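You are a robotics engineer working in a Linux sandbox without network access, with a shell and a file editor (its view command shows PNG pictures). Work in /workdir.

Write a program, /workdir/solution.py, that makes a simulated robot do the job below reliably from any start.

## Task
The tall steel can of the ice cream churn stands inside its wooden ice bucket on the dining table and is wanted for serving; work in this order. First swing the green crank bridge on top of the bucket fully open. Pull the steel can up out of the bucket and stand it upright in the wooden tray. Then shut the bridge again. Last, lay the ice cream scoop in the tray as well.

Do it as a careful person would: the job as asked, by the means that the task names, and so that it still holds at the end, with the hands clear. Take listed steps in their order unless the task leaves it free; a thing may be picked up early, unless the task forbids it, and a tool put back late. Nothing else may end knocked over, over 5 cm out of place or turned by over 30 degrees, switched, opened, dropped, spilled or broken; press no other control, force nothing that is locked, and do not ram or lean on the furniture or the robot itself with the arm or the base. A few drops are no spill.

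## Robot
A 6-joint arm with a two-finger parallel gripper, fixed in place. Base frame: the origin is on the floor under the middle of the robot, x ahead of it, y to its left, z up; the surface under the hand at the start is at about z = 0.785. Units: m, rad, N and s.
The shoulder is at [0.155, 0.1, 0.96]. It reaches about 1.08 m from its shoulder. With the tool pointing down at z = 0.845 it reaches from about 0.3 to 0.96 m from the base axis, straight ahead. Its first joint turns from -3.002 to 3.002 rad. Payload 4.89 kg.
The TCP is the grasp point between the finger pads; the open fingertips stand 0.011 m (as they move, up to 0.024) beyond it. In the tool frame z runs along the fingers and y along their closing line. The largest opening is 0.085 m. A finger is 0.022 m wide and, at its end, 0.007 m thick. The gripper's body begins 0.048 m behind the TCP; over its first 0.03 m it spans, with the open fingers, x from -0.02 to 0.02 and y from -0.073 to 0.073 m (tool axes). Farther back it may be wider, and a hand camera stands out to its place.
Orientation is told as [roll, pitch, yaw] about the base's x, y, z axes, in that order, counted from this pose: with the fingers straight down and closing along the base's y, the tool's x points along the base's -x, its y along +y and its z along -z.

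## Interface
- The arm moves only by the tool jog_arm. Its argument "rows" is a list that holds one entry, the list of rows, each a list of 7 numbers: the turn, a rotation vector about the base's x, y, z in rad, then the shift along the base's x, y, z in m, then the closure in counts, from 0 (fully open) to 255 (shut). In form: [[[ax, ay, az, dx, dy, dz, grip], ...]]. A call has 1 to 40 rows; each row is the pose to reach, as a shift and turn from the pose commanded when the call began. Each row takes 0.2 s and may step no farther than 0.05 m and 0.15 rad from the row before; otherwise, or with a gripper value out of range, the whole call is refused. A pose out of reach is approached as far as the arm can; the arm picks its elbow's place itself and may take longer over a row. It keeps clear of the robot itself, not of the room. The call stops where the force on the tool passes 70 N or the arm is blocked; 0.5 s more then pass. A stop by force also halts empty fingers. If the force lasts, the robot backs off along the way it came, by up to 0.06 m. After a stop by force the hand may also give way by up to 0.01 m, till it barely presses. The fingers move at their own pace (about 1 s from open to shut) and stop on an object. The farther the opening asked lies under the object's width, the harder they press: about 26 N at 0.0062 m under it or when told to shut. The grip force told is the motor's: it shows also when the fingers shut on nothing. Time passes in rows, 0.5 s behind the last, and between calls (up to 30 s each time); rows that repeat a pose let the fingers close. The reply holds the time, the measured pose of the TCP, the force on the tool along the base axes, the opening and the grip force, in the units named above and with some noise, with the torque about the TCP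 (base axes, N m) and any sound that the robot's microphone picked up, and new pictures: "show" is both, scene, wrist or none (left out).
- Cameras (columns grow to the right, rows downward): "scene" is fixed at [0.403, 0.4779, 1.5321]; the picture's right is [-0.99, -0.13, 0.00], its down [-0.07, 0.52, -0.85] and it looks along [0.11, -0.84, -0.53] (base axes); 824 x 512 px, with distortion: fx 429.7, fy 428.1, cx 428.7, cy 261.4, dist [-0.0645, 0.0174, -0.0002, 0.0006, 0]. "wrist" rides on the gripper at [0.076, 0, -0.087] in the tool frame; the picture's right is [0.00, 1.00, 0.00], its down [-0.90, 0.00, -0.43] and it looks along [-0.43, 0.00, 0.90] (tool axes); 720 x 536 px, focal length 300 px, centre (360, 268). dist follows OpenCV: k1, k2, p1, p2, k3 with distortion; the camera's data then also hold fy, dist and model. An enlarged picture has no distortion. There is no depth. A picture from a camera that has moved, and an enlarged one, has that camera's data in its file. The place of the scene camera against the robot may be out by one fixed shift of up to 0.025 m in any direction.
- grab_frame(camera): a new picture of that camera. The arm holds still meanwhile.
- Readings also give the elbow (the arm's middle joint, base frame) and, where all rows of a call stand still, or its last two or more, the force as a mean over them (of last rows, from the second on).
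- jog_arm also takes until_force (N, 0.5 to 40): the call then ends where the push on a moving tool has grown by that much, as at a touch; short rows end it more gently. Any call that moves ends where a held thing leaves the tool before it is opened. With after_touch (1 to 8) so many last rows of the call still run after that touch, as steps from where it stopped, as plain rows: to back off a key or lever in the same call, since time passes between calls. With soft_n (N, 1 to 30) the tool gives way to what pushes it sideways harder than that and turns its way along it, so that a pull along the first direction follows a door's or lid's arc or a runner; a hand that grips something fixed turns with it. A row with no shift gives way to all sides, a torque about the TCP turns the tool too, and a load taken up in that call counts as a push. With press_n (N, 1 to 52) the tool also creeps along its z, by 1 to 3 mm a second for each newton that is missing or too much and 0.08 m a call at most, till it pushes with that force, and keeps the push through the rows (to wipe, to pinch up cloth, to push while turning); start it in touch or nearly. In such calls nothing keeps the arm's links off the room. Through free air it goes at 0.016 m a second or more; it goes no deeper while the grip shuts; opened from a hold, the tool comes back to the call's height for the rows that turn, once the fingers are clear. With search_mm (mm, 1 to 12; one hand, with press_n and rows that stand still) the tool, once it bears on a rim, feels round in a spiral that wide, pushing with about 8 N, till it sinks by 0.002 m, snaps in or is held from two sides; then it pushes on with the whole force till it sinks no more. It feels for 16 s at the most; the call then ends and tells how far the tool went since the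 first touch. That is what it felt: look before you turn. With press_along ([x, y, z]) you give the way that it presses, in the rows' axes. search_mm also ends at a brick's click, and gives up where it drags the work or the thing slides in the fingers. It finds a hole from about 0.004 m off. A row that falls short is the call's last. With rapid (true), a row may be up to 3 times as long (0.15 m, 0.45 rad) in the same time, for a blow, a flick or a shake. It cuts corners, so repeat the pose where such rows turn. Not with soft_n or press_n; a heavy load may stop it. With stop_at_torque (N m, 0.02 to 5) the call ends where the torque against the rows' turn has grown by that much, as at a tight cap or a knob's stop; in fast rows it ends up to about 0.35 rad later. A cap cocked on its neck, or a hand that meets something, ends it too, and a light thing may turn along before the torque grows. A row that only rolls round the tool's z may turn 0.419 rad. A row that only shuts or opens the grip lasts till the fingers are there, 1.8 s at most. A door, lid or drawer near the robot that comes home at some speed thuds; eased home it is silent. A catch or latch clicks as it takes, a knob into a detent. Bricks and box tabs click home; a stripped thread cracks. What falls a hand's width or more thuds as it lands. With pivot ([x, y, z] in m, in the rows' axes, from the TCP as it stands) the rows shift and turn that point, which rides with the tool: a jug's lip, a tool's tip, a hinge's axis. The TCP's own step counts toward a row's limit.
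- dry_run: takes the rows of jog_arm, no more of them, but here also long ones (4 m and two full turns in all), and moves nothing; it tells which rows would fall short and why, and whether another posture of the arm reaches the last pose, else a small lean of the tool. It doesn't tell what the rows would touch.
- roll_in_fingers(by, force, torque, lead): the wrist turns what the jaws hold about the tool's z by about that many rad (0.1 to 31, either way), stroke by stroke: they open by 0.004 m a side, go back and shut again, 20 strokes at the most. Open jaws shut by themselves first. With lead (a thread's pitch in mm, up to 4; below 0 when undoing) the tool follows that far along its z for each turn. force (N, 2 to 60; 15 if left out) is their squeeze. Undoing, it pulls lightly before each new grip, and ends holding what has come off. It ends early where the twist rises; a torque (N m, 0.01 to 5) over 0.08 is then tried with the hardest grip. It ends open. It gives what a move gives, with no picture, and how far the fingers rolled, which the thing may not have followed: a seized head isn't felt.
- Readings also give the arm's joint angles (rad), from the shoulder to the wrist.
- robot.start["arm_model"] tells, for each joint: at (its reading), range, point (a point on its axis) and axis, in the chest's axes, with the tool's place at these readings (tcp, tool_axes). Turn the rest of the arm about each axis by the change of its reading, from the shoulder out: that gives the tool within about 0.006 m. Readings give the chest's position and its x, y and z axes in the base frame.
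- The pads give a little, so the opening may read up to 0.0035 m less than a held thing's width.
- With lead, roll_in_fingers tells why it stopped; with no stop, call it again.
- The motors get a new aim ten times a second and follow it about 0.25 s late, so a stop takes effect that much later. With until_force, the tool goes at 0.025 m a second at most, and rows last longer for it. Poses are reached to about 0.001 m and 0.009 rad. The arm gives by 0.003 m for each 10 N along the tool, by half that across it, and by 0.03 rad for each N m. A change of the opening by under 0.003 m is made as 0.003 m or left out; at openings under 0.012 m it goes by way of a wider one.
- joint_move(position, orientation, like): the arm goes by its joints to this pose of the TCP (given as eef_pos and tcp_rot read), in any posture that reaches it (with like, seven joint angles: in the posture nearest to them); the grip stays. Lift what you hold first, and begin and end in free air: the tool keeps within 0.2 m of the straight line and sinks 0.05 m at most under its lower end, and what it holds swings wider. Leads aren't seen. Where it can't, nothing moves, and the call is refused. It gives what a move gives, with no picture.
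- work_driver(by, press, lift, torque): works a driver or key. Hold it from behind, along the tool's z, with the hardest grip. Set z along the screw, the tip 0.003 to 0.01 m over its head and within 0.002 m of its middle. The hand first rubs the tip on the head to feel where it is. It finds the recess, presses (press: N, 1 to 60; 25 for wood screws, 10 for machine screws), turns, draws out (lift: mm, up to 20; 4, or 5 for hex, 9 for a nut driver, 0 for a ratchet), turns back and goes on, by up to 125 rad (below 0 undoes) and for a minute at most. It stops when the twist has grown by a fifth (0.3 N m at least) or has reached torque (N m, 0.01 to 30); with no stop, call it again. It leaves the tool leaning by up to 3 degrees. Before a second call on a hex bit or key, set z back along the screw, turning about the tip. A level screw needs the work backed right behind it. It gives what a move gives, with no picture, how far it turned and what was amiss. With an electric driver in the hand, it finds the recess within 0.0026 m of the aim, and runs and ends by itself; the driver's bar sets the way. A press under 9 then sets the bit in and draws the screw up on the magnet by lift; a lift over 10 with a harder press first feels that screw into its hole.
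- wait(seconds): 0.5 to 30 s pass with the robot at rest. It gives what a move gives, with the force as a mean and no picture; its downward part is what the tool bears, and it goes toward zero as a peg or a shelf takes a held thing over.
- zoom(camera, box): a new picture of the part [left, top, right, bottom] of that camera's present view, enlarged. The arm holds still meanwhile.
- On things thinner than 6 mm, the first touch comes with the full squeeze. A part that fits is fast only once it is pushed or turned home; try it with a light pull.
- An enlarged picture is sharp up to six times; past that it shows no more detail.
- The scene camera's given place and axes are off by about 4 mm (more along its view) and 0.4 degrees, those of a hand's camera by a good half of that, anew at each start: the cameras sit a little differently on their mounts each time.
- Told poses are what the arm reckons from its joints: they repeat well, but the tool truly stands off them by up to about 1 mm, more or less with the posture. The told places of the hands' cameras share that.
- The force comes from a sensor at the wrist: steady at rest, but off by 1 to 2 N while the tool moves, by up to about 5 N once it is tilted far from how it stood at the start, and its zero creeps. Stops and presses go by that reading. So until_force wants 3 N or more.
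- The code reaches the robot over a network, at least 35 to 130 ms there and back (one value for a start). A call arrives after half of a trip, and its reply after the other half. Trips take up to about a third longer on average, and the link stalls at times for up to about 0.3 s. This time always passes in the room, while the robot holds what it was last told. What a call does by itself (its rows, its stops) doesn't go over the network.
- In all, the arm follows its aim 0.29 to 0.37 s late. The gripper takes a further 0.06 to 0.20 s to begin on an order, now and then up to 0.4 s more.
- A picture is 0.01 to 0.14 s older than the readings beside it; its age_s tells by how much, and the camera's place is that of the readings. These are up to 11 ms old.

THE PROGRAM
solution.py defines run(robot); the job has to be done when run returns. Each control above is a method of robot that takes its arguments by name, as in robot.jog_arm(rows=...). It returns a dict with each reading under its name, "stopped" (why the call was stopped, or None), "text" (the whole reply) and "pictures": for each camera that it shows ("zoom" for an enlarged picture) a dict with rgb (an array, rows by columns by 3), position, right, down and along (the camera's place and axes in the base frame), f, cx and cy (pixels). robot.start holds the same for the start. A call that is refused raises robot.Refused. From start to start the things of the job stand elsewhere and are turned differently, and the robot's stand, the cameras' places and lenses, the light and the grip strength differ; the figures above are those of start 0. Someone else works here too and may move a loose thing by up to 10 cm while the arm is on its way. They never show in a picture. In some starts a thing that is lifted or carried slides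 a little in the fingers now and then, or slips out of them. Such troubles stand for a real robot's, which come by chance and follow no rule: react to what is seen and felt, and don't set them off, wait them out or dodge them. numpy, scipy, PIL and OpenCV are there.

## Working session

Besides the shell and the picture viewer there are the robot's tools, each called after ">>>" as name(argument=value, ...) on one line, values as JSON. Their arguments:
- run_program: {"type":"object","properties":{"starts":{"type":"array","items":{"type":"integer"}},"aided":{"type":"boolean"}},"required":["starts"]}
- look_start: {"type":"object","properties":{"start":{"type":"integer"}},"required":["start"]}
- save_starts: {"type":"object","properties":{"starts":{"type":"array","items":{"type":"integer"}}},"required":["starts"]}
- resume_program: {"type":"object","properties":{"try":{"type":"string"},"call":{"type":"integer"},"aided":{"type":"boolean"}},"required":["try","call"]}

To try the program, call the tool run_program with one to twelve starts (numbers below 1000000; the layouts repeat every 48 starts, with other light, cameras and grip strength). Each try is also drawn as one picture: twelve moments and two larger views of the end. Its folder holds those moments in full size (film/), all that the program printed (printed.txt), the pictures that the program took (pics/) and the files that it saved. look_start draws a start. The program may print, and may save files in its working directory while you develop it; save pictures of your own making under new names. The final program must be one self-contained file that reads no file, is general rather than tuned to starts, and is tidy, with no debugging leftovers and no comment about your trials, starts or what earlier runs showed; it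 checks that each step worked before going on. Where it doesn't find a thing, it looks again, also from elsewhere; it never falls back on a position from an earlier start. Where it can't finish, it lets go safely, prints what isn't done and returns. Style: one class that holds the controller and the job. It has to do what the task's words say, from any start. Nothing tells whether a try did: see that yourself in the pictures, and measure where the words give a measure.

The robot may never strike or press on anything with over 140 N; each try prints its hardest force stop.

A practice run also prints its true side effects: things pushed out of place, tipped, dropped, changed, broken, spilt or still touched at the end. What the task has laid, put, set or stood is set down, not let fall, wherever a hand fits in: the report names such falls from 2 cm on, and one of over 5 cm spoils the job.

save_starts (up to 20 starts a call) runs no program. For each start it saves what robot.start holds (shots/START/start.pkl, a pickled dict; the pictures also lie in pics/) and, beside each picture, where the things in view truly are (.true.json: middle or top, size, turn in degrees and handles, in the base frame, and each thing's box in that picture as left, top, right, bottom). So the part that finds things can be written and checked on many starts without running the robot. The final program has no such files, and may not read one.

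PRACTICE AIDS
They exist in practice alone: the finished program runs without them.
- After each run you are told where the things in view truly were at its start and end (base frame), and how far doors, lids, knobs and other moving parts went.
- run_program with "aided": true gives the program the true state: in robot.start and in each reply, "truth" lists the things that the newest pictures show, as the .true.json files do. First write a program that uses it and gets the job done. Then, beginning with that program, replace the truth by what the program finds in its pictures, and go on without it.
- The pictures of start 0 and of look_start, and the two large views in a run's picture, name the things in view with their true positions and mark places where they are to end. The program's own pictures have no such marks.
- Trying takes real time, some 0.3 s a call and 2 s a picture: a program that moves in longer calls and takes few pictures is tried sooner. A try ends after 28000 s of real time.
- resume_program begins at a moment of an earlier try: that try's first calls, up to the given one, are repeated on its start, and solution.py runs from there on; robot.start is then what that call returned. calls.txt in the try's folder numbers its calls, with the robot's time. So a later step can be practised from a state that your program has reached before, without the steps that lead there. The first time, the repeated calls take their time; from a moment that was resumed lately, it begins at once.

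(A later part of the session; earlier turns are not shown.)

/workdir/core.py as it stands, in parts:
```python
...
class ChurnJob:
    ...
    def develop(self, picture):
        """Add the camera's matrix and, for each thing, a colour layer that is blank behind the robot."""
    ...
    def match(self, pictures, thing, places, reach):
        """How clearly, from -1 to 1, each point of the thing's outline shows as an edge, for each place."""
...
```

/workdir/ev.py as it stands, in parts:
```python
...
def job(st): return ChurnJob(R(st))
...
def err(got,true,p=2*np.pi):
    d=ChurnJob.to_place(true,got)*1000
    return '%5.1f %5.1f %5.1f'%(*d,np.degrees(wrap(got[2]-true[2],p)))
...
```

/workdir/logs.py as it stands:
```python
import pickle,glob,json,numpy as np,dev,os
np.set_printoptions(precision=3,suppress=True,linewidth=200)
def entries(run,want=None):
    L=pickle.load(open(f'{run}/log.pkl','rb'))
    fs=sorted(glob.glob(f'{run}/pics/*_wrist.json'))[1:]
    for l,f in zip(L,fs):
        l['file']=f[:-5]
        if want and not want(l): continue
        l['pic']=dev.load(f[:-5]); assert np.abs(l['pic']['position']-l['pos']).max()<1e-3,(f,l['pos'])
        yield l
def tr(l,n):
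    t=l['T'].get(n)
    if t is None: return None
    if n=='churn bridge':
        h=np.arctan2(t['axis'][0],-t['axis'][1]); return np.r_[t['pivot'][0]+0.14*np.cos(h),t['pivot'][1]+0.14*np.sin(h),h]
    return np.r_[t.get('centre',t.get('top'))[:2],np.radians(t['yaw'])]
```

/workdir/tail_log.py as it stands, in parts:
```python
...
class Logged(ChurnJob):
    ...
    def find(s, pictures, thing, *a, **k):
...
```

```bash
cd /workdir; grep -v " route " runs/025_start106/trace.txt | cut -c1-150 | grep -E "scoop|carry|release|take_can"; echo; grep -v " route " runs/025_start96/trace.txt | cut -c1-150 | grep -E "can|carry|release" | head -20; python - <<'E'
from logs import *
for l in entries('runs/025_start106',lambda l:l['who'][0] in('take_scoop','take_can')): print(l['file'][-9:],l['who'][0],l['time'],l['pose'],l['scoop'])
E
```

```text
   33 find scoop ['survey', 'run'] [ 0.841 -0.15  -2.075  0.   ]  vis 2.00 q 0.92
   44 find scoop ['sight_scoop', 'survey'] [ 0.845 -0.151 -2.012  0.   ]  vis 2.00 q 0.95
  130 find can ['take_can', 'serve_can'] [ 0.429 -0.349  1.574 -0.001]  vis 0.70 q 0.99
  134 stop ['feel', 'take_can', 'serve_can'] err [0.001 0.    0.026] [0.4, -0.6, 0.5] 0.0196 stopped in row 11: the force on the tool changed by as mu
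  134 holds False ['take_can'] 0.0196 0.1 [0.4, -0.6, 0.5]
  168 find can ['take_can', 'serve_can'] [ 0.419 -0.391  1.574 -0.002]  vis 0.58 q 0.99
  175 find can ['take_can', 'serve_can'] [ 0.419 -0.39   1.574 -0.001]  vis 0.60 q 0.97
  176 holds True ['take_can'] 0.0072 32.1 [0.8, 2.3, 0.9]
  181 holds True ['carry'] 0.0072 31.6 [0.1, 0.8, -3.3]
  201 stop ['feel', 'lower', 'carry'] err [-0.001  0.     0.022] [0.7, 1.0, -1.7] 0.0048 stopped in row 14: the force on the tool changed by as much a
  201 release width 0.0048 z 0.965 [0.7, 1.0, -1.7]
  318 find scoop ['sight_scoop', 'locate_scoop'] [ 0.846 -0.152 -1.996  0.   ]  vis 2.00 q 0.96
  333 find scoop ['take_scoop', 'serve_scoop'] [ 0.848 -0.148 -2.     0.   ]  vis 0.93 q 0.91
  339 find scoop ['take_scoop', 'serve_scoop'] [ 0.846 -0.151 -2.012  0.   ]  vis 0.57 q 0.99
  341 holds True ['take_scoop'] 0.0264 32.0 [0.6, 0.7, 0.6]
  343 stop ['take_scoop', 'serve_scoop', 'run'] err [-0.    -0.001  0.   ] [-0.2, 0.6, 0.2] 0.0 stopped in row 9: the held thing left the tool; the co
  343 holds False ['carry'] 0.0 12.5 [-0.2, 0.6, 0.2]
  343 holds False ['carry'] 0.0 12.5 [-0.2, 0.6, 0.2]
  343 holds False ['carry'] 0.0 12.5 [-0.2, 0.6, 0.2]
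  343 holds False ['carry'] 0.0 12.5 [-0.2, 0.6, 0.2]
  343 release width 0.0 z 0.9099 [-0.2, 0.6, 0.2]
  379 find scoop ['sight_scoop', 'locate_scoop'] [ 0.863 -0.126 -2.052  0.   ]  vis 2.00 q 0.98
  393 find scoop ['take_scoop', 'serve_scoop'] [ 0.863 -0.125 -2.052  0.   ]  vis 1.00 q 0.98
  399 find scoop ['take_scoop', 'serve_scoop'] [ 0.864 -0.123 -2.047  0.   ]  vis 0.72 q 0.86
  402 holds True ['take_scoop'] 0.0264 31.4 [-0.1, 0.9, 0.9]
  404 stop ['take_scoop', 'serve_scoop', 'run'] err [-0. -0.  0.] [0.6, 1.1, 0.1] 0.0 stopped in row 9: the held thing left the tool; the commanded po
  404 holds False ['carry'] 0.0 12.0 [0.6, 1.1, 0.1]
  404 holds False ['carry'] 0.0 12.0 [0.6, 1.1, 0.1]
  404 holds False ['carry'] 0.0 12.0 [0.6, 1.1, 0.1]
  404 holds False ['carry'] 0.0 12.0 [0.6, 1.1, 0.1]
  404 release width 0.0 z 0.9095 [0.6, 1.1, 0.1]
  438 find scoop ['sight_scoop', 'locate_scoop'] [ 0.881 -0.093 -2.121  0.   ]  vis 2.00 q 0.95
  453 find scoop ['take_scoop', 'serve_scoop'] [ 0.884 -0.09  -2.119  0.   ]  vis 1.00 q 0.92
  459 find scoop ['take_scoop', 'serve_scoop'] [ 0.883 -0.091 -2.125  0.   ]  vis 0.54 q 0.99
  461 holds True ['take_scoop'] 0.0268 32.1 [0.4, 0.0, 0.7]
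  464 holds True ['carry'] 0.0268 31.5 [-0.1, 0.3, -1.6]
  481 stop ['feel', 'lower', 'carry'] err [ 0.001 -0.     0.011] [1.2, 0.1, 1.2] 0.0268 stopped in row 17: the force on the tool changed by as much as
  481 release width 0.0268 z 0.8228 [1.2, 0.1, 1.2]
  511 find scoop ['sight_scoop', 'locate_scoop'] [ 0.716 -0.555 -2.075  0.   ]  vis 2.00 q 0.95

  101 find tray ['locate_tray', 'serve_can'] [ 0.788 -0.501  0.005  0.   ]  vis 1.96 q 0.99
  110 find can ['locate_can', 'serve_can'] [ 0.429 -0.302  1.569 -0.006]  vis 2.00 q 0.99
  119 find can ['take_can', 'serve_can'] [ 0.43  -0.301  1.569 -0.004]  vis 0.70 q 0.97
  125 find can ['take_can', 'serve_can'] NONE  vis 0.55 q 0.31
  125 holds False ['take_can'] 0.0195 0.1 [-0.3, -0.1, 1.1]
  138 find tray ['locate_tray', 'serve_can'] [ 0.788 -0.501  0.006  0.   ]  vis 1.96 q 0.99
  146 find can ['locate_can', 'serve_can'] [ 0.436 -0.249  1.569 -0.006]  vis 2.00 q 0.98
  158 find can ['take_can', 'serve_can'] [ 0.437 -0.249  1.569 -0.001]  vis 0.70 q 0.99
  164 find can ['take_can', 'serve_can'] [ 0.437 -0.249  1.569 -0.001]  vis 0.58 q 0.92
  166 holds True ['take_can'] 0.004 21.8 [1.0, 0.6, -0.5]
  171 holds True ['carry'] 0.0036 21.7 [0.2, 0.1, -3.8]
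  188 stop ['feel', 'lower', 'carry'] err [0.    0.001 0.03 ] [0.3, 0.0, -0.9] 0.0027 stopped in row 11: the force on the tool changed by as much as w
  188 release width 0.0027 z 0.9735 [0.3, 0.0, -0.9]
  200 find tray ['locate_tray', 'serve_can'] [ 0.789 -0.502 -0.01   0.   ]  vis 1.73 q 0.90
  207 find can ['locate_can', 'serve_can'] [ 0.871 -0.475  0.893 -0.004]  vis 2.00 q 0.97
  284 find tray ['locate_tray', 'serve_can'] [ 0.789 -0.501  0.012  0.   ]  vis 2.00 q 0.86
  292 find can ['locate_can', 'serve_can'] [ 0.87  -0.477  0.893 -0.002]  vis 2.00 q 0.88
  319 holds True ['carry'] 0.0269 24.7 [-0.5, 0.3, -1.2]
  339 stop ['feel', 'lower', 'carry'] err [-0.001 -0.002  0.014] [-0.4, -0.3, 0.9] 0.0265 stopped in row 16: the force on the tool changed by as much 
  339 release width 0.0265 z 0.8189 [-0.4, -0.3, 0.9]
078_wrist take_can 129.8 [ 0.38  -0.352  1.038 -1.571  0.     0.262] [ 0.845 -0.151 -2.012  0.   ]
099_wrist take_can 168.2 [ 0.44  -0.346  1.037 -3.665  0.     0.524] [ 0.845 -0.151 -2.012  0.   ]
103_wrist take_can 174.6 [ 0.44  -0.346  0.957 -3.665  0.     0.524] [ 0.845 -0.151 -2.012  0.   ]
184_wrist take_scoop 332.6 [ 0.857 -0.126  0.929 -1.996  0.     0.   ] [ 0.846 -0.152 -1.996  0.   ]
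187_wrist take_scoop 338.8 [ 0.859 -0.123  0.809 -2.     0.     0.   ] [ 0.848 -0.148 -2.     0.   ]
214_wrist take_scoop 393.1 [ 0.876 -0.101  0.929  1.09   0.     0.   ] [ 0.863 -0.126 -2.052  0.   ]
217_wrist take_scoop 399.4 [ 0.876 -0.101  0.809  1.089  0.     0.   ] [ 0.863 -0.125 -2.052  0.   ]
243_wrist take_scoop 452.6 [ 0.894 -0.073  0.932 -2.121  0.     0.262] [ 0.881 -0.093 -2.121  0.   ]
247_wrist take_scoop 458.9 [ 0.897 -0.069  0.812 -2.119  0.     0.262] [ 0.884 -0.09  -2.119  0.   ]
```

```bash
cd /workdir && ls runs/025_start96/film/ && grep -n "" runs/025_start96/calls.txt | sed -n '96,112p' | cut -c1-150; python - <<'E'
from logs import *
import cv2
ims=[l['pic']['rgb'][...,::-1] for l in entries('runs/025_start96',lambda l:l['who'][0]=='take_can')][2:4]
cv2.imwrite('m1.png',(255*(np.concatenate(ims,1)/255.)**0.6).astype(np.uint8))
E
```

```text
00_0s.png
01_19s.png
02_49s.png
03_73s.png
04_89s.png
05_115s.png
06_152s.png
07_183s.png
08_220s.png
09_259s.png
10_326s.png
11_369s.png
96:96 200.6 s dry_run
97:97 203.5 s jog_arm
98:98 204.4 s jog_arm
99:99 205.9 s jog_arm
100:100 206.8 s jog_arm
101:101 208.1 s dry_run
102:102 213.8 s jog_arm
103:103 213.9 s dry_run
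104:104 219.6 s jog_arm
105:105 219.7 s dry_run
106:106 220.8 s jog_arm
107:107 221.7 s jog_arm
108:108 223.4 s jog_arm
109:109 224.4 s jog_arm
110:110 225.5 s dry_run
111:111 229.6 s jog_arm
112:112 230.5 s jog_arm
```

View /workdir/m1.png

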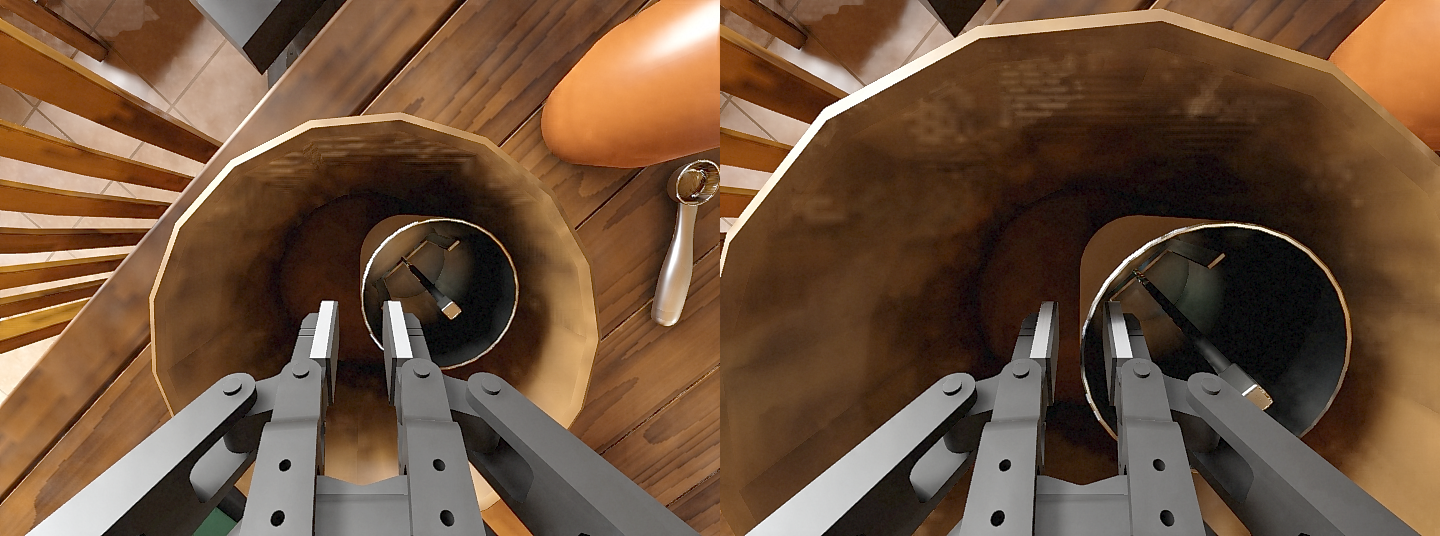

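>>> run_program(starts=[108,109,110,111,112,113,114,115,116,117,118,119])

```text
start 108: the program ran to its end; ended at 480 s after 231 calls; force stops 0; side effects: none; picture: runs/026_start108/film.png
truly, at the start (base frame, m): churn bridge middle [0.349, 0.43, 0.998], turned to -0.0 degrees (shut 0.0, open 105.0); churn can middle [0.35, 0.43, 0.876], turned -90.0 degrees; wooden tray top [0.55, 0.79, 0.794], turned -90.0 degrees; ice cream scoop middle [0.219, 0.899, 0.798], turned -178.0 degrees; churn crank middle [0.294, 0.43, 1.076], turned to 0.0 degrees (shut 0.0, open 360.0)
truly, at the end (base frame, m): churn bridge middle [0.349, 0.431, 0.998], turned to -0.0 degrees (shut 0.0, open 105.0); churn can middle [0.492, 0.825, 0.876], turned -100.0 degrees; wooden tray top [0.55, 0.79, 0.794], turned -90.0 degrees; ice cream scoop middle [0.609, 0.747, 0.807], turned -75.0 degrees; churn dasher middle [0.492, 0.825, 0.867], turned to -0.5 degrees (shut 0.0, open 360.0); wooden tray middle [0.55, 0.79, 0.805], turned -90.0 degrees; churn crank middle [0.294, 0.431, 1.076], turned to 0.0 degrees (shut 0.0, open 360.0); orange middle [0.927, 0.771, 0.93], turned -90.0 degrees; ice cream churn middle [0.356, 0.431, 0.885], turned -90.0 degrees; orange middle [0.963, 0.714, 0.911], turned 129.0 degrees; orange middle [0.964, 0.826, 0.911], turned 30.0 degrees; orange middle [0.965, 0.77, 0.868], turned -35.0 degrees; orange middle [1.019, 0.678, 0.928], turned -88.0 degrees
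truly, parts that move: churn bridge turns from 0 (shut) to 105 (open) degrees: -0 at the start, -0 to 105 on the way, -0 at the end; churn crank turns from 0 (shut) to 360 (open) degrees: 0 at the start, 0 to 0 on the way, 0 at the end; churn dasher turns from 0 (shut) to 360 (open) degrees: 0 at the start, -0.5 to 0 on the way, -0.5 at the end
  310 stop ['take_scoop', 'serve_scoop', 'run'] err [0.    0.001 0.   ] [-0.4, -0.8, 0.5] 0.0 stopped in row 8: the held thing left the tool; the commanded pose is now the measured one
  378 stop ['carry', 'serve_scoop', 'run'] err [-0.261  0.093  0.1  ] [1.2, 0.2, 0.2] 0.0 stopped in row 11: the held thing left the tool; the commanded pose is now the measured one
  378 no travel ['carry', 'serve_scoop'] [0.563 0.691 0.901 2.891 0.    0.262]
The job is done.
time 479.7 mount [-2.495  0.385  1.884]

start 109: the program ran to its end; ended at 407 s after 188 calls; force stops 0; side effects: none; picture: runs/026_start109/film.png
truly, at the start (base frame, m): churn bridge middle [0.43, -0.349, 0.998], turned to -0.0 degrees (shut 0.0, open 105.0); churn can middle [0.43, -0.35, 0.876], turned 180.0 degrees; wooden tray top [0.79, -0.55, 0.794], turned 180.0 degrees; ice cream scoop middle [0.87, -0.227, 0.798], turned -32.0 degrees; churn crank middle [0.43, -0.294, 1.076], turned to 0.0 degrees (shut 0.0, open 360.0)
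truly, at the end (base frame, m): churn bridge middle [0.429, -0.349, 0.998], turned to -0.0 degrees (shut 0.0, open 105.0); churn can middle [0.87, -0.491, 0.876], turned 79.0 degrees; wooden tray top [0.79, -0.55, 0.794], turned 180.0 degrees; ice cream scoop middle [0.718, -0.553, 0.807], turned -59.0 degrees; churn dasher middle [0.87, -0.491, 0.867], turned to -0.6 degrees (shut 0.0, open 360.0); wooden tray middle [0.79, -0.55, 0.805], turned 180.0 degrees; churn crank middle [0.429, -0.295, 1.076], turned to 0.0 degrees (shut 0.0, open 360.0); ice cream churn middle [0.429, -0.356, 0.885], turned 180.0 degrees; orange middle [0.77, -0.927, 0.93], turned 180.0 degrees
truly, parts that move: churn bridge turns from 0 (shut) to 105 (open) degrees: -0 at the start, -0 to 105 on the way, -0 at the end; churn crank turns from 0 (shut) to 360 (open) degrees: 0 at the start, 0 to 0 on the way, 0 at the end; churn dasher turns from 0 (shut) to 360 (open) degrees: 0 at the start, -0.6 to 0.1 on the way, -0.6 at the end
  151 stop ['take_can', 'serve_can', 'run'] err [-0.001  0.    -0.161] [0.3, 0.5, 0.2] 0.0 stopped in row 7: the held thing left the tool; the commanded pose is now the measured one
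The job is done.
time 407.0 mount [ 2.409 -0.273 -1.541]

start 110: the program ran to its end; ended at 329 s after 162 calls; force stops 0; side effects: none; picture: runs/026_start110/film.png
truly, at the start (base frame, m): churn bridge middle [0.43, -0.349, 0.998], turned to -0.0 degrees (shut 0.0, open 105.0); churn can middle [0.43, -0.35, 0.876], turned -180.0 degrees; wooden tray top [0.79, -0.55, 0.794], turned 180.0 degrees; ice cream scoop middle [0.672, -0.145, 0.798], turned -165.0 degrees; churn crank middle [0.43, -0.294, 1.076], turned to 0.0 degrees (shut 0.0, open 360.0)
truly, at the end (base frame, m): churn bridge middle [0.434, -0.351, 0.998], turned to -0.0 degrees (shut 0.0, open 105.0); churn can middle [0.874, -0.486, 0.876], turned -8.0 degrees; wooden tray top [0.79, -0.55, 0.794], turned -180.0 degrees; ice cream scoop middle [0.723, -0.555, 0.807], turned -59.0 degrees; churn dasher middle [0.874, -0.486, 0.867], turned to 0.0 degrees (shut 0.0, open 360.0); churn crank middle [0.434, -0.297, 1.076], turned to -0.0 degrees (shut 0.0, open 360.0); wooden tray middle [0.79, -0.55, 0.805], turned -180.0 degrees; ice cream churn middle [0.434, -0.358, 0.885], turned 179.0 degrees; orange middle [0.771, -0.927, 0.93], turned 180.0 degrees
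truly, parts that move: churn bridge turns from 0 (shut) to 105 (open) degrees: -0 at the start, -0 to 105 on the way, -0 at the end; churn crank turns from 0 (shut) to 360 (open) degrees: 0 at the start, 0 to 0 on the way, -0 at the end; churn dasher turns from 0 (shut) to 360 (open) degrees: -0 at the start, -0.2 to -0 on the way, 0 at the end
The job is done.
time 328.9 mount [ 1.093 -1.691  0.46 ]

start 111: the program ran to its end; ended at 350 s after 175 calls; force stops 0; side effects: none; picture: runs/026_start111/film.png
truly, at the start (base frame, m): churn bridge middle [0.43, -0.249, 0.998], turned to -0.0 degrees (shut 0.0, open 105.0); churn can middle [0.43, -0.25, 0.876], turned -180.0 degrees; wooden tray top [0.79, -0.45, 0.794], turned 180.0 degrees; ice cream scoop middle [0.747, -0.024, 0.798], turned 118.0 degrees; churn crank middle [0.43, -0.194, 1.076], turned to 0.0 degrees (shut 0.0, open 360.0)
truly, at the end (base frame, m): churn bridge middle [0.432, -0.249, 0.998], turned to -0.0 degrees (shut 0.0, open 105.0); churn can middle [0.89, -0.399, 0.876], turned 175.0 degrees; wooden tray top [0.79, -0.45, 0.794], turned -180.0 degrees; ice cream scoop middle [0.72, -0.454, 0.807], turned 120.0 degrees; wooden tray middle [0.79, -0.45, 0.805], turned -180.0 degrees; churn dasher middle [0.89, -0.399, 0.867], turned to 0.7 degrees (shut 0.0, open 360.0); churn crank middle [0.432, -0.194, 1.076], turned to -0.0 degrees (shut 0.0, open 360.0); ice cream churn middle [0.432, -0.256, 0.885], turned 180.0 degrees; orange middle [0.771, -0.827, 0.93], turned 180.0 degrees; orange middle [0.714, -0.863, 0.911], turned 39.0 degrees
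truly, parts that move: churn bridge turns from 0 (shut) to 105 (open) degrees: -0 at the start, -0 to 105 on the way, -0 at the end; churn crank turns from 0 (shut) to 360 (open) degrees: 0 at the start, 0 to 0 on the way, -0 at the end; churn dasher turns from 0 (shut) to 360 (open) degrees: -0 at the start, -0 to 0.7 on the way, 0.7 at the end
  122 stop ['feel', 'take_can', 'serve_can'] err [ 0.    -0.     0.024] [0.3, 0.2, 0.6] 0.0204 stopped in row 12: the force on the tool changed by as much as was asked; the commanded pose now lies on the row's line, as far along as the tool got
  122 holds False ['take_can'] 0.0204 0.2 [0.3, 0.2, 0.6]
The job is done.
time 350.5 mount [ 3.006 -1.714 -2.415]

start 112: the program ran to its end; ended at 403 s after 192 calls; force stops 0; side effects: none; picture: runs/026_start112/film.png
truly, at the start (base frame, m): churn bridge middle [0.48, -0.249, 0.998], turned to -0.0 degrees (shut 0.0, open 105.0); churn can middle [0.48, -0.25, 0.876], turned 180.0 degrees; wooden tray top [0.84, -0.45, 0.794], turned 180.0 degrees; ice cream scoop middle [0.769, -0.015, 0.798], turned -172.0 degrees; churn crank middle [0.48, -0.194, 1.076], turned to 0.0 degrees (shut 0.0, open 360.0)
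truly, at the end (base frame, m): churn bridge middle [0.479, -0.249, 0.998], turned to -0.0 degrees (shut 0.0, open 105.0); churn can middle [0.906, -0.396, 0.876], turned -164.0 degrees; wooden tray top [0.84, -0.45, 0.794], turned 180.0 degrees; ice cream scoop middle [0.766, -0.448, 0.807], turned -61.0 degrees; churn crank middle [0.479, -0.195, 1.076], turned to 0.0 degrees (shut 0.0, open 360.0); churn dasher middle [0.906, -0.396, 0.867], turned to 0.0 degrees (shut 0.0, open 360.0); wooden tray middle [0.84, -0.45, 0.805], turned 180.0 degrees; ice cream churn middle [0.479, -0.256, 0.885], turned 180.0 degrees
truly, parts that move: churn bridge turns from 0 (shut) to 105 (open) degrees: -0 at the start, -0 to 105 on the way, -0 at the end; churn crank turns from 0 (shut) to 360 (open) degrees: 0 at the start, 0 to 0 on the way, 0 at the end; churn dasher turns from 0 (shut) to 360 (open) degrees: 0 at the start, 0 to 0 on the way, 0 at the end
  254 find tray ['locate_tray', 'serve_can'] NONE  vis 1.77 q 0.49
  302 stop ['feel', 'take_scoop', 'serve_scoop'] err [-0.001 -0.     0.013] [0.5, -0.3, 1.2] 0.0465 stopped in row 12: the force on the tool changed by as much as was asked; the commanded pose now lies on the row's line, as far along as the tool got
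  302 holds False ['take_scoop'] 0.0465 0.1 [0.5, -0.3, 1.2]
The job is done.
time 403.1 mount [-0.044  2.563  1.74 ]

start 113: the program ran to its end; ended at 335 s after 162 calls; force stops 0; side effects: none; picture: runs/026_start113/film.png
truly, at the start (base frame, m): churn bridge middle [0.43, -0.349, 0.998], turned to -0.0 degrees (shut 0.0, open 105.0); churn can middle [0.43, -0.35, 0.876], turned 180.0 degrees; wooden tray top [0.79, -0.55, 0.794], turned 180.0 degrees; ice cream scoop middle [0.914, -0.239, 0.798], turned 117.0 degrees
truly, at the end (base frame, m): churn bridge middle [0.431, -0.349, 0.998], turned to -0.0 degrees (shut 0.0, open 105.0); churn can middle [0.856, -0.496, 0.876], turned -18.0 degrees; wooden tray top [0.79, -0.55, 0.794], turned 180.0 degrees; ice cream scoop middle [0.72, -0.553, 0.807], turned -105.0 degrees; churn dasher middle [0.856, -0.496, 0.867], turned to -0.1 degrees (shut 0.0, open 360.0); churn crank middle [0.431, -0.294, 1.076], turned to -0.0 degrees (shut 0.0, open 360.0); wooden tray middle [0.79, -0.55, 0.805], turned 180.0 degrees; ice cream churn middle [0.431, -0.355, 0.885], turned 180.0 degrees
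truly, parts that move: churn bridge turns from 0 (shut) to 105 (open) degrees: -0 at the start, -0 to 105 on the way, -0 at the end; churn crank turns from 0 (shut) to 360 (open) degrees: 0 at the start, 0 to 0 on the way, -0 at the end; churn dasher turns from 0 (shut) to 360 (open) degrees: 0 at the start, -0.2 to 0 on the way, -0.1 at the end
The job is done.
time 335.2 mount [-0.763 -1.469  2.183]

start 114: the program ran to its end; ended at 337 s after 162 calls; force stops 0; side effects: none; picture: runs/026_start114/film.png
truly, at the start (base frame, m): churn bridge middle [0.43, -0.249, 0.998], turned to -0.0 degrees (shut 0.0, open 105.0); churn can middle [0.43, -0.25, 0.876], turned 180.0 degrees; wooden tray top [0.79, -0.45, 0.794], turned 180.0 degrees; ice cream scoop middle [0.826, -0.135, 0.798], turned -58.0 degrees; churn crank middle [0.43, -0.194, 1.076], turned to 0.0 degrees (shut 0.0, open 360.0)
truly, at the end (base frame, m): churn bridge middle [0.429, -0.249, 0.998], turned to -0.0 degrees (shut 0.0, open 105.0); churn can middle [0.853, -0.395, 0.876], turned 105.0 degrees; wooden tray top [0.79, -0.45, 0.794], turned 180.0 degrees; ice cream scoop middle [0.766, -0.49, 0.807], turned -15.0 degrees; churn dasher middle [0.853, -0.395, 0.867], turned to 0.0 degrees (shut 0.0, open 360.0); wooden tray middle [0.79, -0.45, 0.805], turned 180.0 degrees; orange middle [0.77, -0.827, 0.93], turned 180.0 degrees; orange middle [0.714, -0.863, 0.911], turned 39.0 degrees; churn crank middle [0.428, -0.194, 1.076], turned to 0.0 degrees (shut 0.0, open 360.0); orange middle [0.825, -0.864, 0.911], turned -60.0 degrees; pineapple middle [1.0, -0.7, 0.92], turned 180.0 degrees; orange middle [0.77, -0.866, 0.868], turned -125.0 degrees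; ice cream churn middle [0.429, -0.256, 0.885], turned -180.0 degrees
truly, parts that move: churn bridge turns from 0 (shut) to 105 (open) degrees: -0 at the start, -0 to 105 on the way, -0 at the end; churn crank turns from 0 (shut) to 360 (open) degrees: 0 at the start, 0 to 0 on the way, 0 at the end; churn dasher turns from 0 (shut) to 360 (open) degrees: 0 at the start, 0 to 0 on the way, 0 at the end
The job is done.
time 337.4 mount [-2.748 -0.119  4.085]

start 115: the program ran to its end; ended at 337 s after 166 calls; force stops 0; side effects: none; picture: runs/026_start115/film.png
truly, at the start (base frame, m): churn bridge middle [0.43, -0.349, 0.998], turned to -0.0 degrees (shut 0.0, open 105.0); churn can middle [0.43, -0.35, 0.876], turned 180.0 degrees; wooden tray top [0.79, -0.55, 0.794], turned 180.0 degrees; ice cream scoop middle [0.919, -0.244, 0.798], turned -161.0 degrees; churn crank middle [0.43, -0.294, 1.076], turned to 0.0 degrees (shut 0.0, open 360.0)
truly, at the end (base frame, m): churn bridge middle [0.43, -0.349, 0.998], turned to -0.0 degrees (shut 0.0, open 105.0); churn can middle [0.856, -0.497, 0.876], turned -16.0 degrees; wooden tray top [0.79, -0.55, 0.794], turned 180.0 degrees; ice cream scoop middle [0.718, -0.557, 0.807], turned -60.0 degrees; churn dasher middle [0.856, -0.497, 0.867], turned to 0.1 degrees (shut 0.0, open 360.0); wooden tray middle [0.79, -0.55, 0.805], turned 180.0 degrees; churn crank middle [0.43, -0.294, 1.076], turned to 0.0 degrees (shut 0.0, open 360.0); ice cream churn middle [0.43, -0.356, 0.885], turned 180.0 degrees; orange middle [0.77, -0.927, 0.93], turned 180.0 degrees
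truly, parts that move: churn bridge turns from 0 (shut) to 105 (open) degrees: -0 at the start, -0 to 105 on the way, -0 at the end; churn crank turns from 0 (shut) to 360 (open) degrees: 0 at the start, 0 to 0 on the way, 0 at the end; churn dasher turns from 0 (shut) to 360 (open) degrees: 0 at the start, 0 to 0.1 on the way, 0.1 at the end
The job is done.
time 336.8 mount [ 1.019 -0.022  2.575]

start 116: the program ran to its end; ended at 362 s after 182 calls; force stops 0; side effects: none; picture: runs/026_start116/film.png
truly, at the start (base frame, m): churn bridge middle [0.48, -0.299, 0.998], turned to -0.0 degrees (shut 0.0, open 105.0); churn can middle [0.48, -0.3, 0.876], turned 180.0 degrees; wooden tray top [0.84, -0.5, 0.794], turned 180.0 degrees; ice cream scoop middle [0.861, -0.076, 0.798], turned 75.0 degrees; churn crank middle [0.48, -0.244, 1.076], turned to 0.0 degrees (shut 0.0, open 360.0)
truly, at the end (base frame, m): churn bridge middle [0.48, -0.3, 0.998], turned to -0.0 degrees (shut 0.0, open 105.0); churn can middle [0.91, -0.482, 0.876], turned 16.0 degrees; wooden tray top [0.84, -0.5, 0.794], turned 180.0 degrees; ice cream scoop middle [0.775, -0.512, 0.807], turned -60.0 degrees; churn dasher middle [0.91, -0.482, 0.867], turned to -0.3 degrees (shut 0.0, open 360.0); wooden tray middle [0.84, -0.5, 0.805], turned 180.0 degrees; churn crank middle [0.479, -0.245, 1.076], turned to -0.0 degrees (shut 0.0, open 360.0); ice cream churn middle [0.48, -0.307, 0.885], turned -180.0 degrees
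truly, parts that move: churn bridge turns from 0 (shut) to 105 (open) degrees: -0 at the start, -0 to 105 on the way, -0 at the end; churn crank turns from 0 (shut) to 360 (open) degrees: 0 at the start, 0 to 0 on the way, -0 at the end; churn dasher turns from 0 (shut) to 360 (open) degrees: 0 at the start, -0.3 to 0 on the way, -0.3 at the end
  122 find can ['take_can', 'serve_can'] NONE  vis 0.60 q 0.24
  122 holds False ['take_can'] 0.0196 0.0 [-0.3, 0.7, 0.7]
The job is done.
time 362.4 mount [3.126 3.325 0.897]

start 117: the program ran to its end; ended at 431 s after 213 calls; force stops 0; side effects: none; picture: runs/026_start117/film.png
truly, at the start (base frame, m): churn bridge middle [0.48, -0.299, 0.998], turned to -0.0 degrees (shut 0.0, open 105.0); churn can middle [0.48, -0.3, 0.876], turned 180.0 degrees; wooden tray top [0.84, -0.5, 0.794], turned 180.0 degrees; ice cream scoop middle [0.847, -0.095, 0.798], turned 47.0 degrees; churn crank middle [0.48, -0.244, 1.076], turned to 0.0 degrees (shut 0.0, open 360.0)
truly, at the end (base frame, m): churn bridge middle [0.482, -0.299, 0.998], turned to -0.0 degrees (shut 0.0, open 105.0); churn can middle [0.906, -0.487, 0.876], turned -58.0 degrees; wooden tray top [0.84, -0.5, 0.794], turned 180.0 degrees; ice cream scoop middle [0.771, -0.479, 0.807], turned -135.0 degrees; churn crank middle [0.483, -0.245, 1.076], turned to -0.0 degrees (shut 0.0, open 360.0); churn dasher middle [0.906, -0.487, 0.867], turned to 1.4 degrees (shut 0.0, open 360.0); wooden tray middle [0.84, -0.5, 0.805], turned 180.0 degrees; ice cream churn middle [0.482, -0.306, 0.885], turned 179.0 degrees
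truly, parts that move: churn bridge turns from 0 (shut) to 105 (open) degrees: -0 at the start, -0 to 105 on the way, -0 at the end; churn crank turns from 0 (shut) to 360 (open) degrees: 0 at the start, 0 to 0 on the way, -0 at the end; churn dasher turns from 0 (shut) to 360 (open) degrees: -0 at the start, -0 to 1.4 on the way, 1.4 at the end
  129 holds False ['take_can'] 0.0196 0.0 [-0.7, -0.6, -0.2]
  326 stop ['carry', 'serve_scoop', 'run'] err [0.029 0.311 0.058] [-0.5, -0.1, -0.4] 0.0 stopped in row 8: the held thing left the tool; the commanded pose is now the measured one
  326 no travel ['carry', 'serve_scoop'] [ 0.778 -0.477  0.906  4.197  0.2    0.262]
The job is done.
time 431.1 mount [ 0.144 -0.306  2.611]

start 118: the program ran to its end; ended at 417 s after 198 calls; force stops 0; side effects: none; picture: runs/026_start118/film.png
truly, at the start (base frame, m): churn bridge middle [0.48, -0.249, 0.998], turned to -0.0 degrees (shut 0.0, open 105.0); churn can middle [0.48, -0.25, 0.876], turned 180.0 degrees; wooden tray top [0.84, -0.45, 0.794], turned 180.0 degrees; ice cream scoop middle [0.794, 0.064, 0.798], turned 149.0 degrees; churn crank middle [0.48, -0.194, 1.076], turned to 0.0 degrees (shut 0.0, open 360.0)
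truly, at the end (base frame, m): churn bridge middle [0.477, -0.248, 0.998], turned to -0.0 degrees (shut 0.0, open 105.0); churn can middle [0.901, -0.398, 0.876], turned -17.0 degrees; wooden tray top [0.84, -0.45, 0.794], turned 180.0 degrees; ice cream scoop middle [0.769, -0.457, 0.807], turned -59.0 degrees; churn dasher middle [0.901, -0.398, 0.867], turned to 0.1 degrees (shut 0.0, open 360.0); wooden tray middle [0.84, -0.45, 0.805], turned 180.0 degrees; churn crank middle [0.477, -0.194, 1.076], turned to -0.0 degrees (shut 0.0, open 360.0); ice cream churn middle [0.477, -0.255, 0.885], turned -179.0 degrees; orange middle [0.82, -0.827, 0.93], turned 180.0 degrees
truly, parts that move: churn bridge turns from 0 (shut) to 105 (open) degrees: -0 at the start, -0 to 105 on the way, -0 at the end; churn crank turns from 0 (shut) to 360 (open) degrees: 0 at the start, 0 to 0 on the way, -0 at the end; churn dasher turns from 0 (shut) to 360 (open) degrees: 0 at the start, 0 to 0.2 on the way, 0.1 at the end
  301 stop ['take_scoop', 'serve_scoop', 'run'] err [-0.    -0.001 -0.005] [0.3, 0.4, -0.1] 0.0 stopped in row 7: the held thing left the tool; the commanded pose is now the measured one
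The job is done.
time 417.2 mount [ 0.51  -1.441  1.361]

start 119: the program ran to its end; ended at 410 s after 204 calls; force stops 0; side effects: none; picture: runs/026_start119/film.png
truly, at the start (base frame, m): churn bridge middle [0.349, 0.43, 0.998], turned to -0.0 degrees (shut 0.0, open 105.0); churn can middle [0.35, 0.43, 0.876], turned -90.0 degrees; wooden tray top [0.55, 0.79, 0.794], turned -90.0 degrees; ice cream scoop middle [0.179, 0.858, 0.798], turned -103.0 degrees; churn crank middle [0.294, 0.43, 1.076], turned to 0.0 degrees (shut 0.0, open 360.0)
truly, at the end (base frame, m): churn bridge middle [0.348, 0.43, 0.998], turned to -0.0 degrees (shut 0.0, open 105.0); churn can middle [0.491, 0.827, 0.876], turned 93.0 degrees; wooden tray top [0.55, 0.79, 0.794], turned -90.0 degrees; ice cream scoop middle [0.553, 0.699, 0.807], turned -165.0 degrees; churn dasher middle [0.491, 0.827, 0.867], turned to -0.3 degrees (shut 0.0, open 360.0); churn crank middle [0.294, 0.43, 1.076], turned to 0.0 degrees (shut 0.0, open 360.0); wooden tray middle [0.55, 0.79, 0.805], turned -90.0 degrees; ice cream churn middle [0.355, 0.43, 0.885], turned -90.0 degrees
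truly, parts that move: churn bridge turns from 0 (shut) to 105 (open) degrees: -0 at the start, -0 to 105 on the way, -0 at the end; churn crank turns from 0 (shut) to 360 (open) degrees: 0 at the start, 0 to 0 on the way, 0 at the end; churn dasher turns from 0 (shut) to 360 (open) degrees: 0 at the start, -0.3 to 0 on the way, -0.3 at the end
  310 find scoop ['take_scoop', 'serve_scoop'] NONE  vis 0.76 q 0.36
  310 holds False ['take_scoop'] 0.0465 0.1 [-0.6, -1.5, 0.0]
The job is done.
time 410.0 mount [ 1.894 -2.766  2.847]
```

```bash
cd /workdir && cat > stat.py <<'E'
import sys,re,glob,numpy as np
for r in sorted(sum((glob.glob(a) for a in sys.argv[1:]),[])):
    out=[]
    for l in open(r+'/trace.txt'):
        if re.search(r"holds True \['take_",l): out.append('| %s %s F%s'%('can' if 'take_can' in l else 'sc',l.split()[4][2:],l.split()[5][:2])); t0=int(l.split()[0])
        elif 'left the tool' in l: out.append('LEFT+%ds r%s'%(int(l.split()[0])-t0,re.search(r'row (\d+)',l)[1]))
        elif "'lower'" in l: out.append('dz%+.0f'%(1000*float(re.search(r'err \[(.*?)\]',l)[1].split()[2])-14))
        elif 'release' in l: out.append('w%s z%.3f'%(l.split()[3][2:],float(l.split()[5])))
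    print(r[14:],' '.join(out))
E
mv stat.py slips.py; python slips.py 'runs/02[4-6]_*'
```

```text
14 | can 0065 F22 dz+4 w0043 z0.962 | sc 0267 F22 dz+1 w0267 z0.819
23 | can 0047 F31 dz+0 w0047 z0.957 | sc 0273 F33 dz-4 w0273 z0.820
31 | can 0029 F25 LEFT+1s r7 w0 z1.023 | can 0064 F29 dz+2 w0064 z0.960 | sc 0272 F30 dz+0 w0272 z0.824
35 | can 0065 F23 dz+0 w0065 z0.958 | sc 0275 F22 dz+1 w0275 z0.827
40 | can 0061 F32 dz+0 w0055 z0.957 | sc 0273 F32 dz+6 w0273 z0.829
41 | can 008 F34 dz+0 w008 z0.956 | sc 0281 F33 dz+6 w0281 z0.825
100 | can 0063 F33 dz+1 w0063 z0.958 | sc 0267 F33 dz+0 w0264 z0.819
101 | can 007 F25 dz-1 w007 z0.956 | sc 0278 F24 dz+1 w0274 z0.824
102 | can 0044 F39 dz+1 w0044 z0.959 | sc 0269 F42 dz-3 w0269 z0.823
103 | can 004 F19 LEFT+2s r9 w0 z1.048 | can 0063 F21 dz-1 w0063 z0.957 | sc 0269 F21 dz+0 w0269 z0.818
104 | can 0048 F31 dz+1 w0045 z0.959 | sc 0262 F33 dz+1 w0262 z0.820
105 | can 006 F43 dz+2 w0057 z0.960 | sc 0268 F43 dz+1 w0268 z0.819
106 | can 0072 F32 dz+8 w0048 z0.965 | sc 0264 F32 LEFT+2s r9 w0 z0.910 | sc 0264 F31 LEFT+2s r9 w0 z0.909 | sc 0268 F32 dz-3 w0268 z0.823
107 | can 007 F27 dz+0 w007 z0.957 | sc 0259 F27 dz+4 w0259 z0.826
96 | can 004 F21 dz+16 w0027 z0.974 | sc 0269 F25 dz+0 w0265 z0.819
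97 | can 0065 F29 dz+8 w006 z0.966 | sc 0265 F29 dz+8 w0265 z0.830
98 | can 0044 F41 dz+1 w0044 z0.959 | sc 0268 F44 dz-4 w0268 z0.822
99 | can 0049 F28 dz+1 w0049 z0.958 | sc 0262 F30 dz+0 w0262 z0.819
108 | can 0061 F39 dz+0 w0061 z0.958 | sc 0261 F39 LEFT+2s r8 w0 z0.912 | sc 0264 F39 LEFT+6s r11 w0 z1.001 | sc 0261 F39 dz+6 w0235 z0.832
109 | can 0062 F39 LEFT+2s r7 w0 z1.027 | can 0062 F39 dz+6 w0051 z0.964 | sc 0265 F40 dz+1 w0265 z0.819
110 | can 0041 F41 dz+5 w0032 z0.963 | sc 0269 F44 dz+1 w0269 z0.819
111 | can 0048 F34 dz+0 w0048 z0.958 | sc 0268 F36 dz+0 w0268 z0.821
112 | can 0036 F16 dz+1 w0036 z0.958 | sc 0264 F20 dz+0 w0264 z0.819
113 | can 0064 F22 dz-1 w0064 z0.957 | sc 0269 F23 dz-3 w0269 z0.823
114 | can 003 F16 dz-1 w003 z0.959 | sc 0278 F20 dz+1 w0278 z0.824
115 | can 0065 F33 dz+0 w0065 z0.958 | sc 0276 F32 dz+0 w0276 z0.822
116 | can 0072 F39 dz+0 w0072 z0.957 | sc 0268 F39 dz+0 w0268 z0.819
117 | can 0072 F25 dz+7 w0052 z0.964 | sc 0268 F25 LEFT+6s r8 w0 z0.963 | sc 0268 F26 dz+2 w0265 z0.824
118 | can 0045 F29 dz+0 w0039 z0.958 | sc 0267 F32 LEFT+1s r7 w0 z0.904 | sc 0267 F32 dz+0 w0267 z0.819
119 | can 0045 F35 dz+1 w0045 z0.958 | sc 0279 F37 dz+5 w0279 z0.827
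```

```bash
cd /workdir && cat > qs.py <<'E'
import sys,re,glob,collections
Q=collections.defaultdict(list)
for r in sorted(sum((glob.glob(a) for a in sys.argv[1:]),[])):
    for l in open(r+'/trace.txt'):
        m=re.search(r"find (\w+) \['(\w+)'.*vis (\S+) q (\S+)",l)
        if m: Q[m[1],m[2]].append((float(m[4]),float(m[3]),r[14:],l.split()[0],'N'*('NONE' in l)))
for k,v in sorted(Q.items()):
    v.sort(); print(k,len(v),'med %.2f'%v[len(v)//2][0],'minvis %.2f'%min(x[1] for x in v),' '.join('%.2f%s(%s@%s)'%(x[0],x[4],x[2],x[3]) for x in v[:6]))
E
python qs.py 'runs/02[4-6]_*'; grep "find tray" runs/026_start112/trace.txt | cut -c1-120; python - <<'E'
from ev import *
j=job(112); ims=[]
E=list(entries('runs/026_start112',lambda l:l['who'][1]=='locate_tray'))
for l in (E[0],E[4],E[6]):
    j.reading=l['reading']; p=j.develop(l['pic'])
    L=cv2.cvtColor((np.nan_to_num((p['tray']-3.8)/5,nan=0).clip(0,1)*255).astype(np.uint8),cv2.COLOR_GRAY2BGR)
    ims.append(np.concatenate([p['rgb'][...,::-1],L]))
cv2.imwrite('m1.png',cv2.resize(np.concatenate(ims,1),None,fx=0.6,fy=0.6,interpolation=cv2.INTER_AREA))
E
```

```text
('bar', 'locate_bridge') 180 med 0.86 minvis 2.00 0.57(114@190) 0.57(114@190) 0.57(114@94) 0.57(114@94) 0.57(118@105) 0.57(118@105)
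('bar', 'locate_churn') 30 med 0.75 minvis 2.00 0.72(114@32) 0.73(103@40) 0.73(108@41) 0.73(117@31) 0.73(35@40) 0.74(100@32)
('bar', 'survey') 60 med 0.84 minvis 0.50 0.70(108@32) 0.78(114@0) 0.78(101@22) 0.80(104@0) 0.80(109@0) 0.80(109@24)
('bar', 'swing_bridge') 60 med 0.74 minvis 0.75 0.43(40@66) 0.45(119@69) 0.45(23@62) 0.46(100@58) 0.46(103@62) 0.47(101@50)
('can', 'locate_can') 141 med 0.98 minvis 2.00 0.88(119@333) 0.88(96@292) 0.90(100@172) 0.90(119@284) 0.91(100@246) 0.91(114@257)
('can', 'take_can') 75 med 0.96 minvis 0.48 0.24N(116@122) 0.27N(101@116) 0.31N(96@125) 0.85(104@125) 0.86(112@139) 0.86(110@117)
('fingertips', 'calibrate') 30 med 0.92 minvis 3.00 0.81(108@9) 0.83(113@9) 0.84(14@9) 0.85(109@9) 0.85(116@8) 0.87(101@8)
('scoop', 'sight_scoop') 102 med 0.93 minvis 1.87 0.76(114@266) 0.78(108@408) 0.78(96@302) 0.80(96@42) 0.81(41@319) 0.81(113@265)
('scoop', 'survey') 30 med 0.84 minvis 2.00 0.71(107@31) 0.75(99@31) 0.77(113@32) 0.77(114@32) 0.78(14@32) 0.78(96@31)
('scoop', 'take_scoop') 83 med 0.86 minvis 0.52 0.20N(41@288) 0.36N(119@310) 0.40N(31@323) 0.54(112@352) 0.54(102@270) 0.56(35@320)
('tray', 'locate_tray') 142 med 0.92 minvis 1.50 0.49N(112@254) 0.68(107@300) 0.77(41@302) 0.78(110@162) 0.80(107@228) 0.80(110@241)
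('tray', 'survey') 30 med 0.93 minvis 2.44 0.86(107@31) 0.87(23@41) 0.88(40@42) 0.88(41@41) 0.89(102@32) 0.89(116@30)
   41 find tray ['survey', 'run'] [ 0.842 -0.456  0.014  0.   ]  vis 3.38 q 0.91
  113 find tray ['locate_tray', 'serve_can'] [ 0.841 -0.45  -0.006  0.   ]  vis 1.79 q 0.98
  175 find tray ['locate_tray', 'serve_can'] [ 0.839 -0.446  0.007  0.   ]  vis 1.79 q 0.85
  254 find tray ['locate_tray', 'serve_can'] NONE  vis 1.77 q 0.49
  266 find tray ['locate_tray', 'serve_can'] [ 0.839 -0.452  0.012  0.   ]  vis 2.00 q 0.90
  316 find tray ['locate_tray', 'serve_can'] [ 0.838 -0.449 -0.007  0.   ]  vis 1.54 q 0.85
  387 find tray ['locate_tray', 'serve_can'] [ 0.839 -0.448  0.012  0.   ]  vis 1.75 q 0.84
```

View /workdir/m1.png

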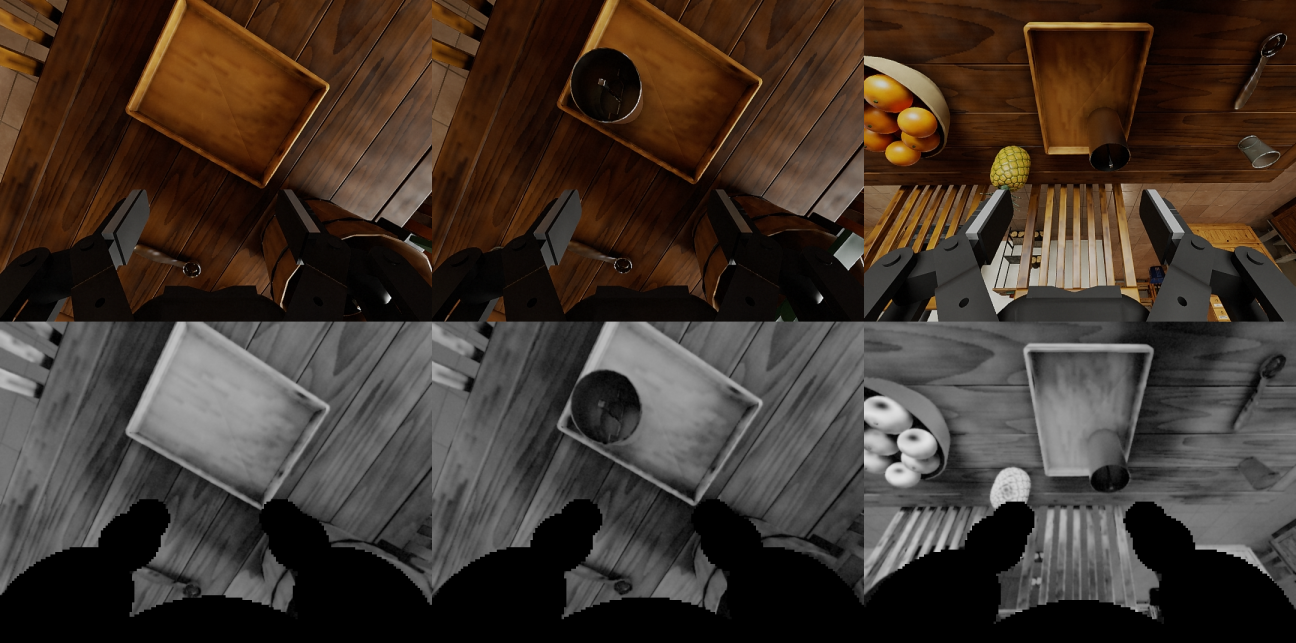

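```bash
cd /workdir && cat > t28.py <<'E'
from ev import *
def truth(st):
    T=dev.truth(st%48); return np.r_[T['wooden tray']['top'][:2],np.radians(T['wooden tray']['yaw'])]
for run,t in (('026_start112',254),('025_start107',300),('024_start41',302)):
    st=int(run.split('start')[1]); j=job(st)
    E=list(entries('runs/'+run,lambda l:l['who'][1]=='locate_tray' and t-4<l['time']<t+1)); P=[]
    for l in E: j.reading=l['reading']; j.mount_error=l['mount']; P.append(j.develop(l['pic']))
    true=truth(st)
    for seed in range(4):
        j.random=np.random.default_rng(seed); j.find(P,'tray',l['tray'],0.2,np.pi/2); print(run,err(j.quality[2],true,np.pi),'q %.2f'%j.quality[1],end=' | ')
    print()
    for reach in (0.02,0.012,0.006,0.003):
        print(reach,[round(float(np.nanmean(j.match(P,'tray',np.r_[x[:3],0][None],reach))),2) for x in (true,j.quality[2])],end=' ')
    print()
E
python t28.py
```

```text
026_start112  -0.3  -2.6   0.5 q 0.82 | 026_start112  -0.2  -2.8   0.4 q 0.83 | 026_start112 152.7  -1.6  -0.4 q 0.52 | 026_start112  -0.3  -2.7   0.5 q 0.82 | 
0.02 [0.08, 0.1] 0.012 [0.53, 0.57] 0.006 [0.84, 0.84] 0.003 [0.87, 0.92] 
025_start107  -1.2  -1.5  -0.5 q 0.68 | 025_start107  -1.4  -1.5  -0.5 q 0.68 | 025_start107 -26.4  -1.5  -0.6 q 0.63 | 025_start107  -1.2  -1.5  -0.5 q 0.68 | 
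0.02 [0.25, 0.26] 0.012 [0.55, 0.57] 0.006 [0.71, 0.7] 0.003 [0.73, 0.76] 
024_start41   2.7   3.2   0.1 q 0.77 | 024_start41   2.6   3.5   0.1 q 0.77 | 024_start41   2.6   3.5   0.2 q 0.77 | 024_start41   2.5   3.4   0.1 q 0.77 | 
0.02 [0.5, 0.45] 0.012 [0.63, 0.57] 0.006 [0.77, 0.78] 0.003 [0.76, 0.82] 
```

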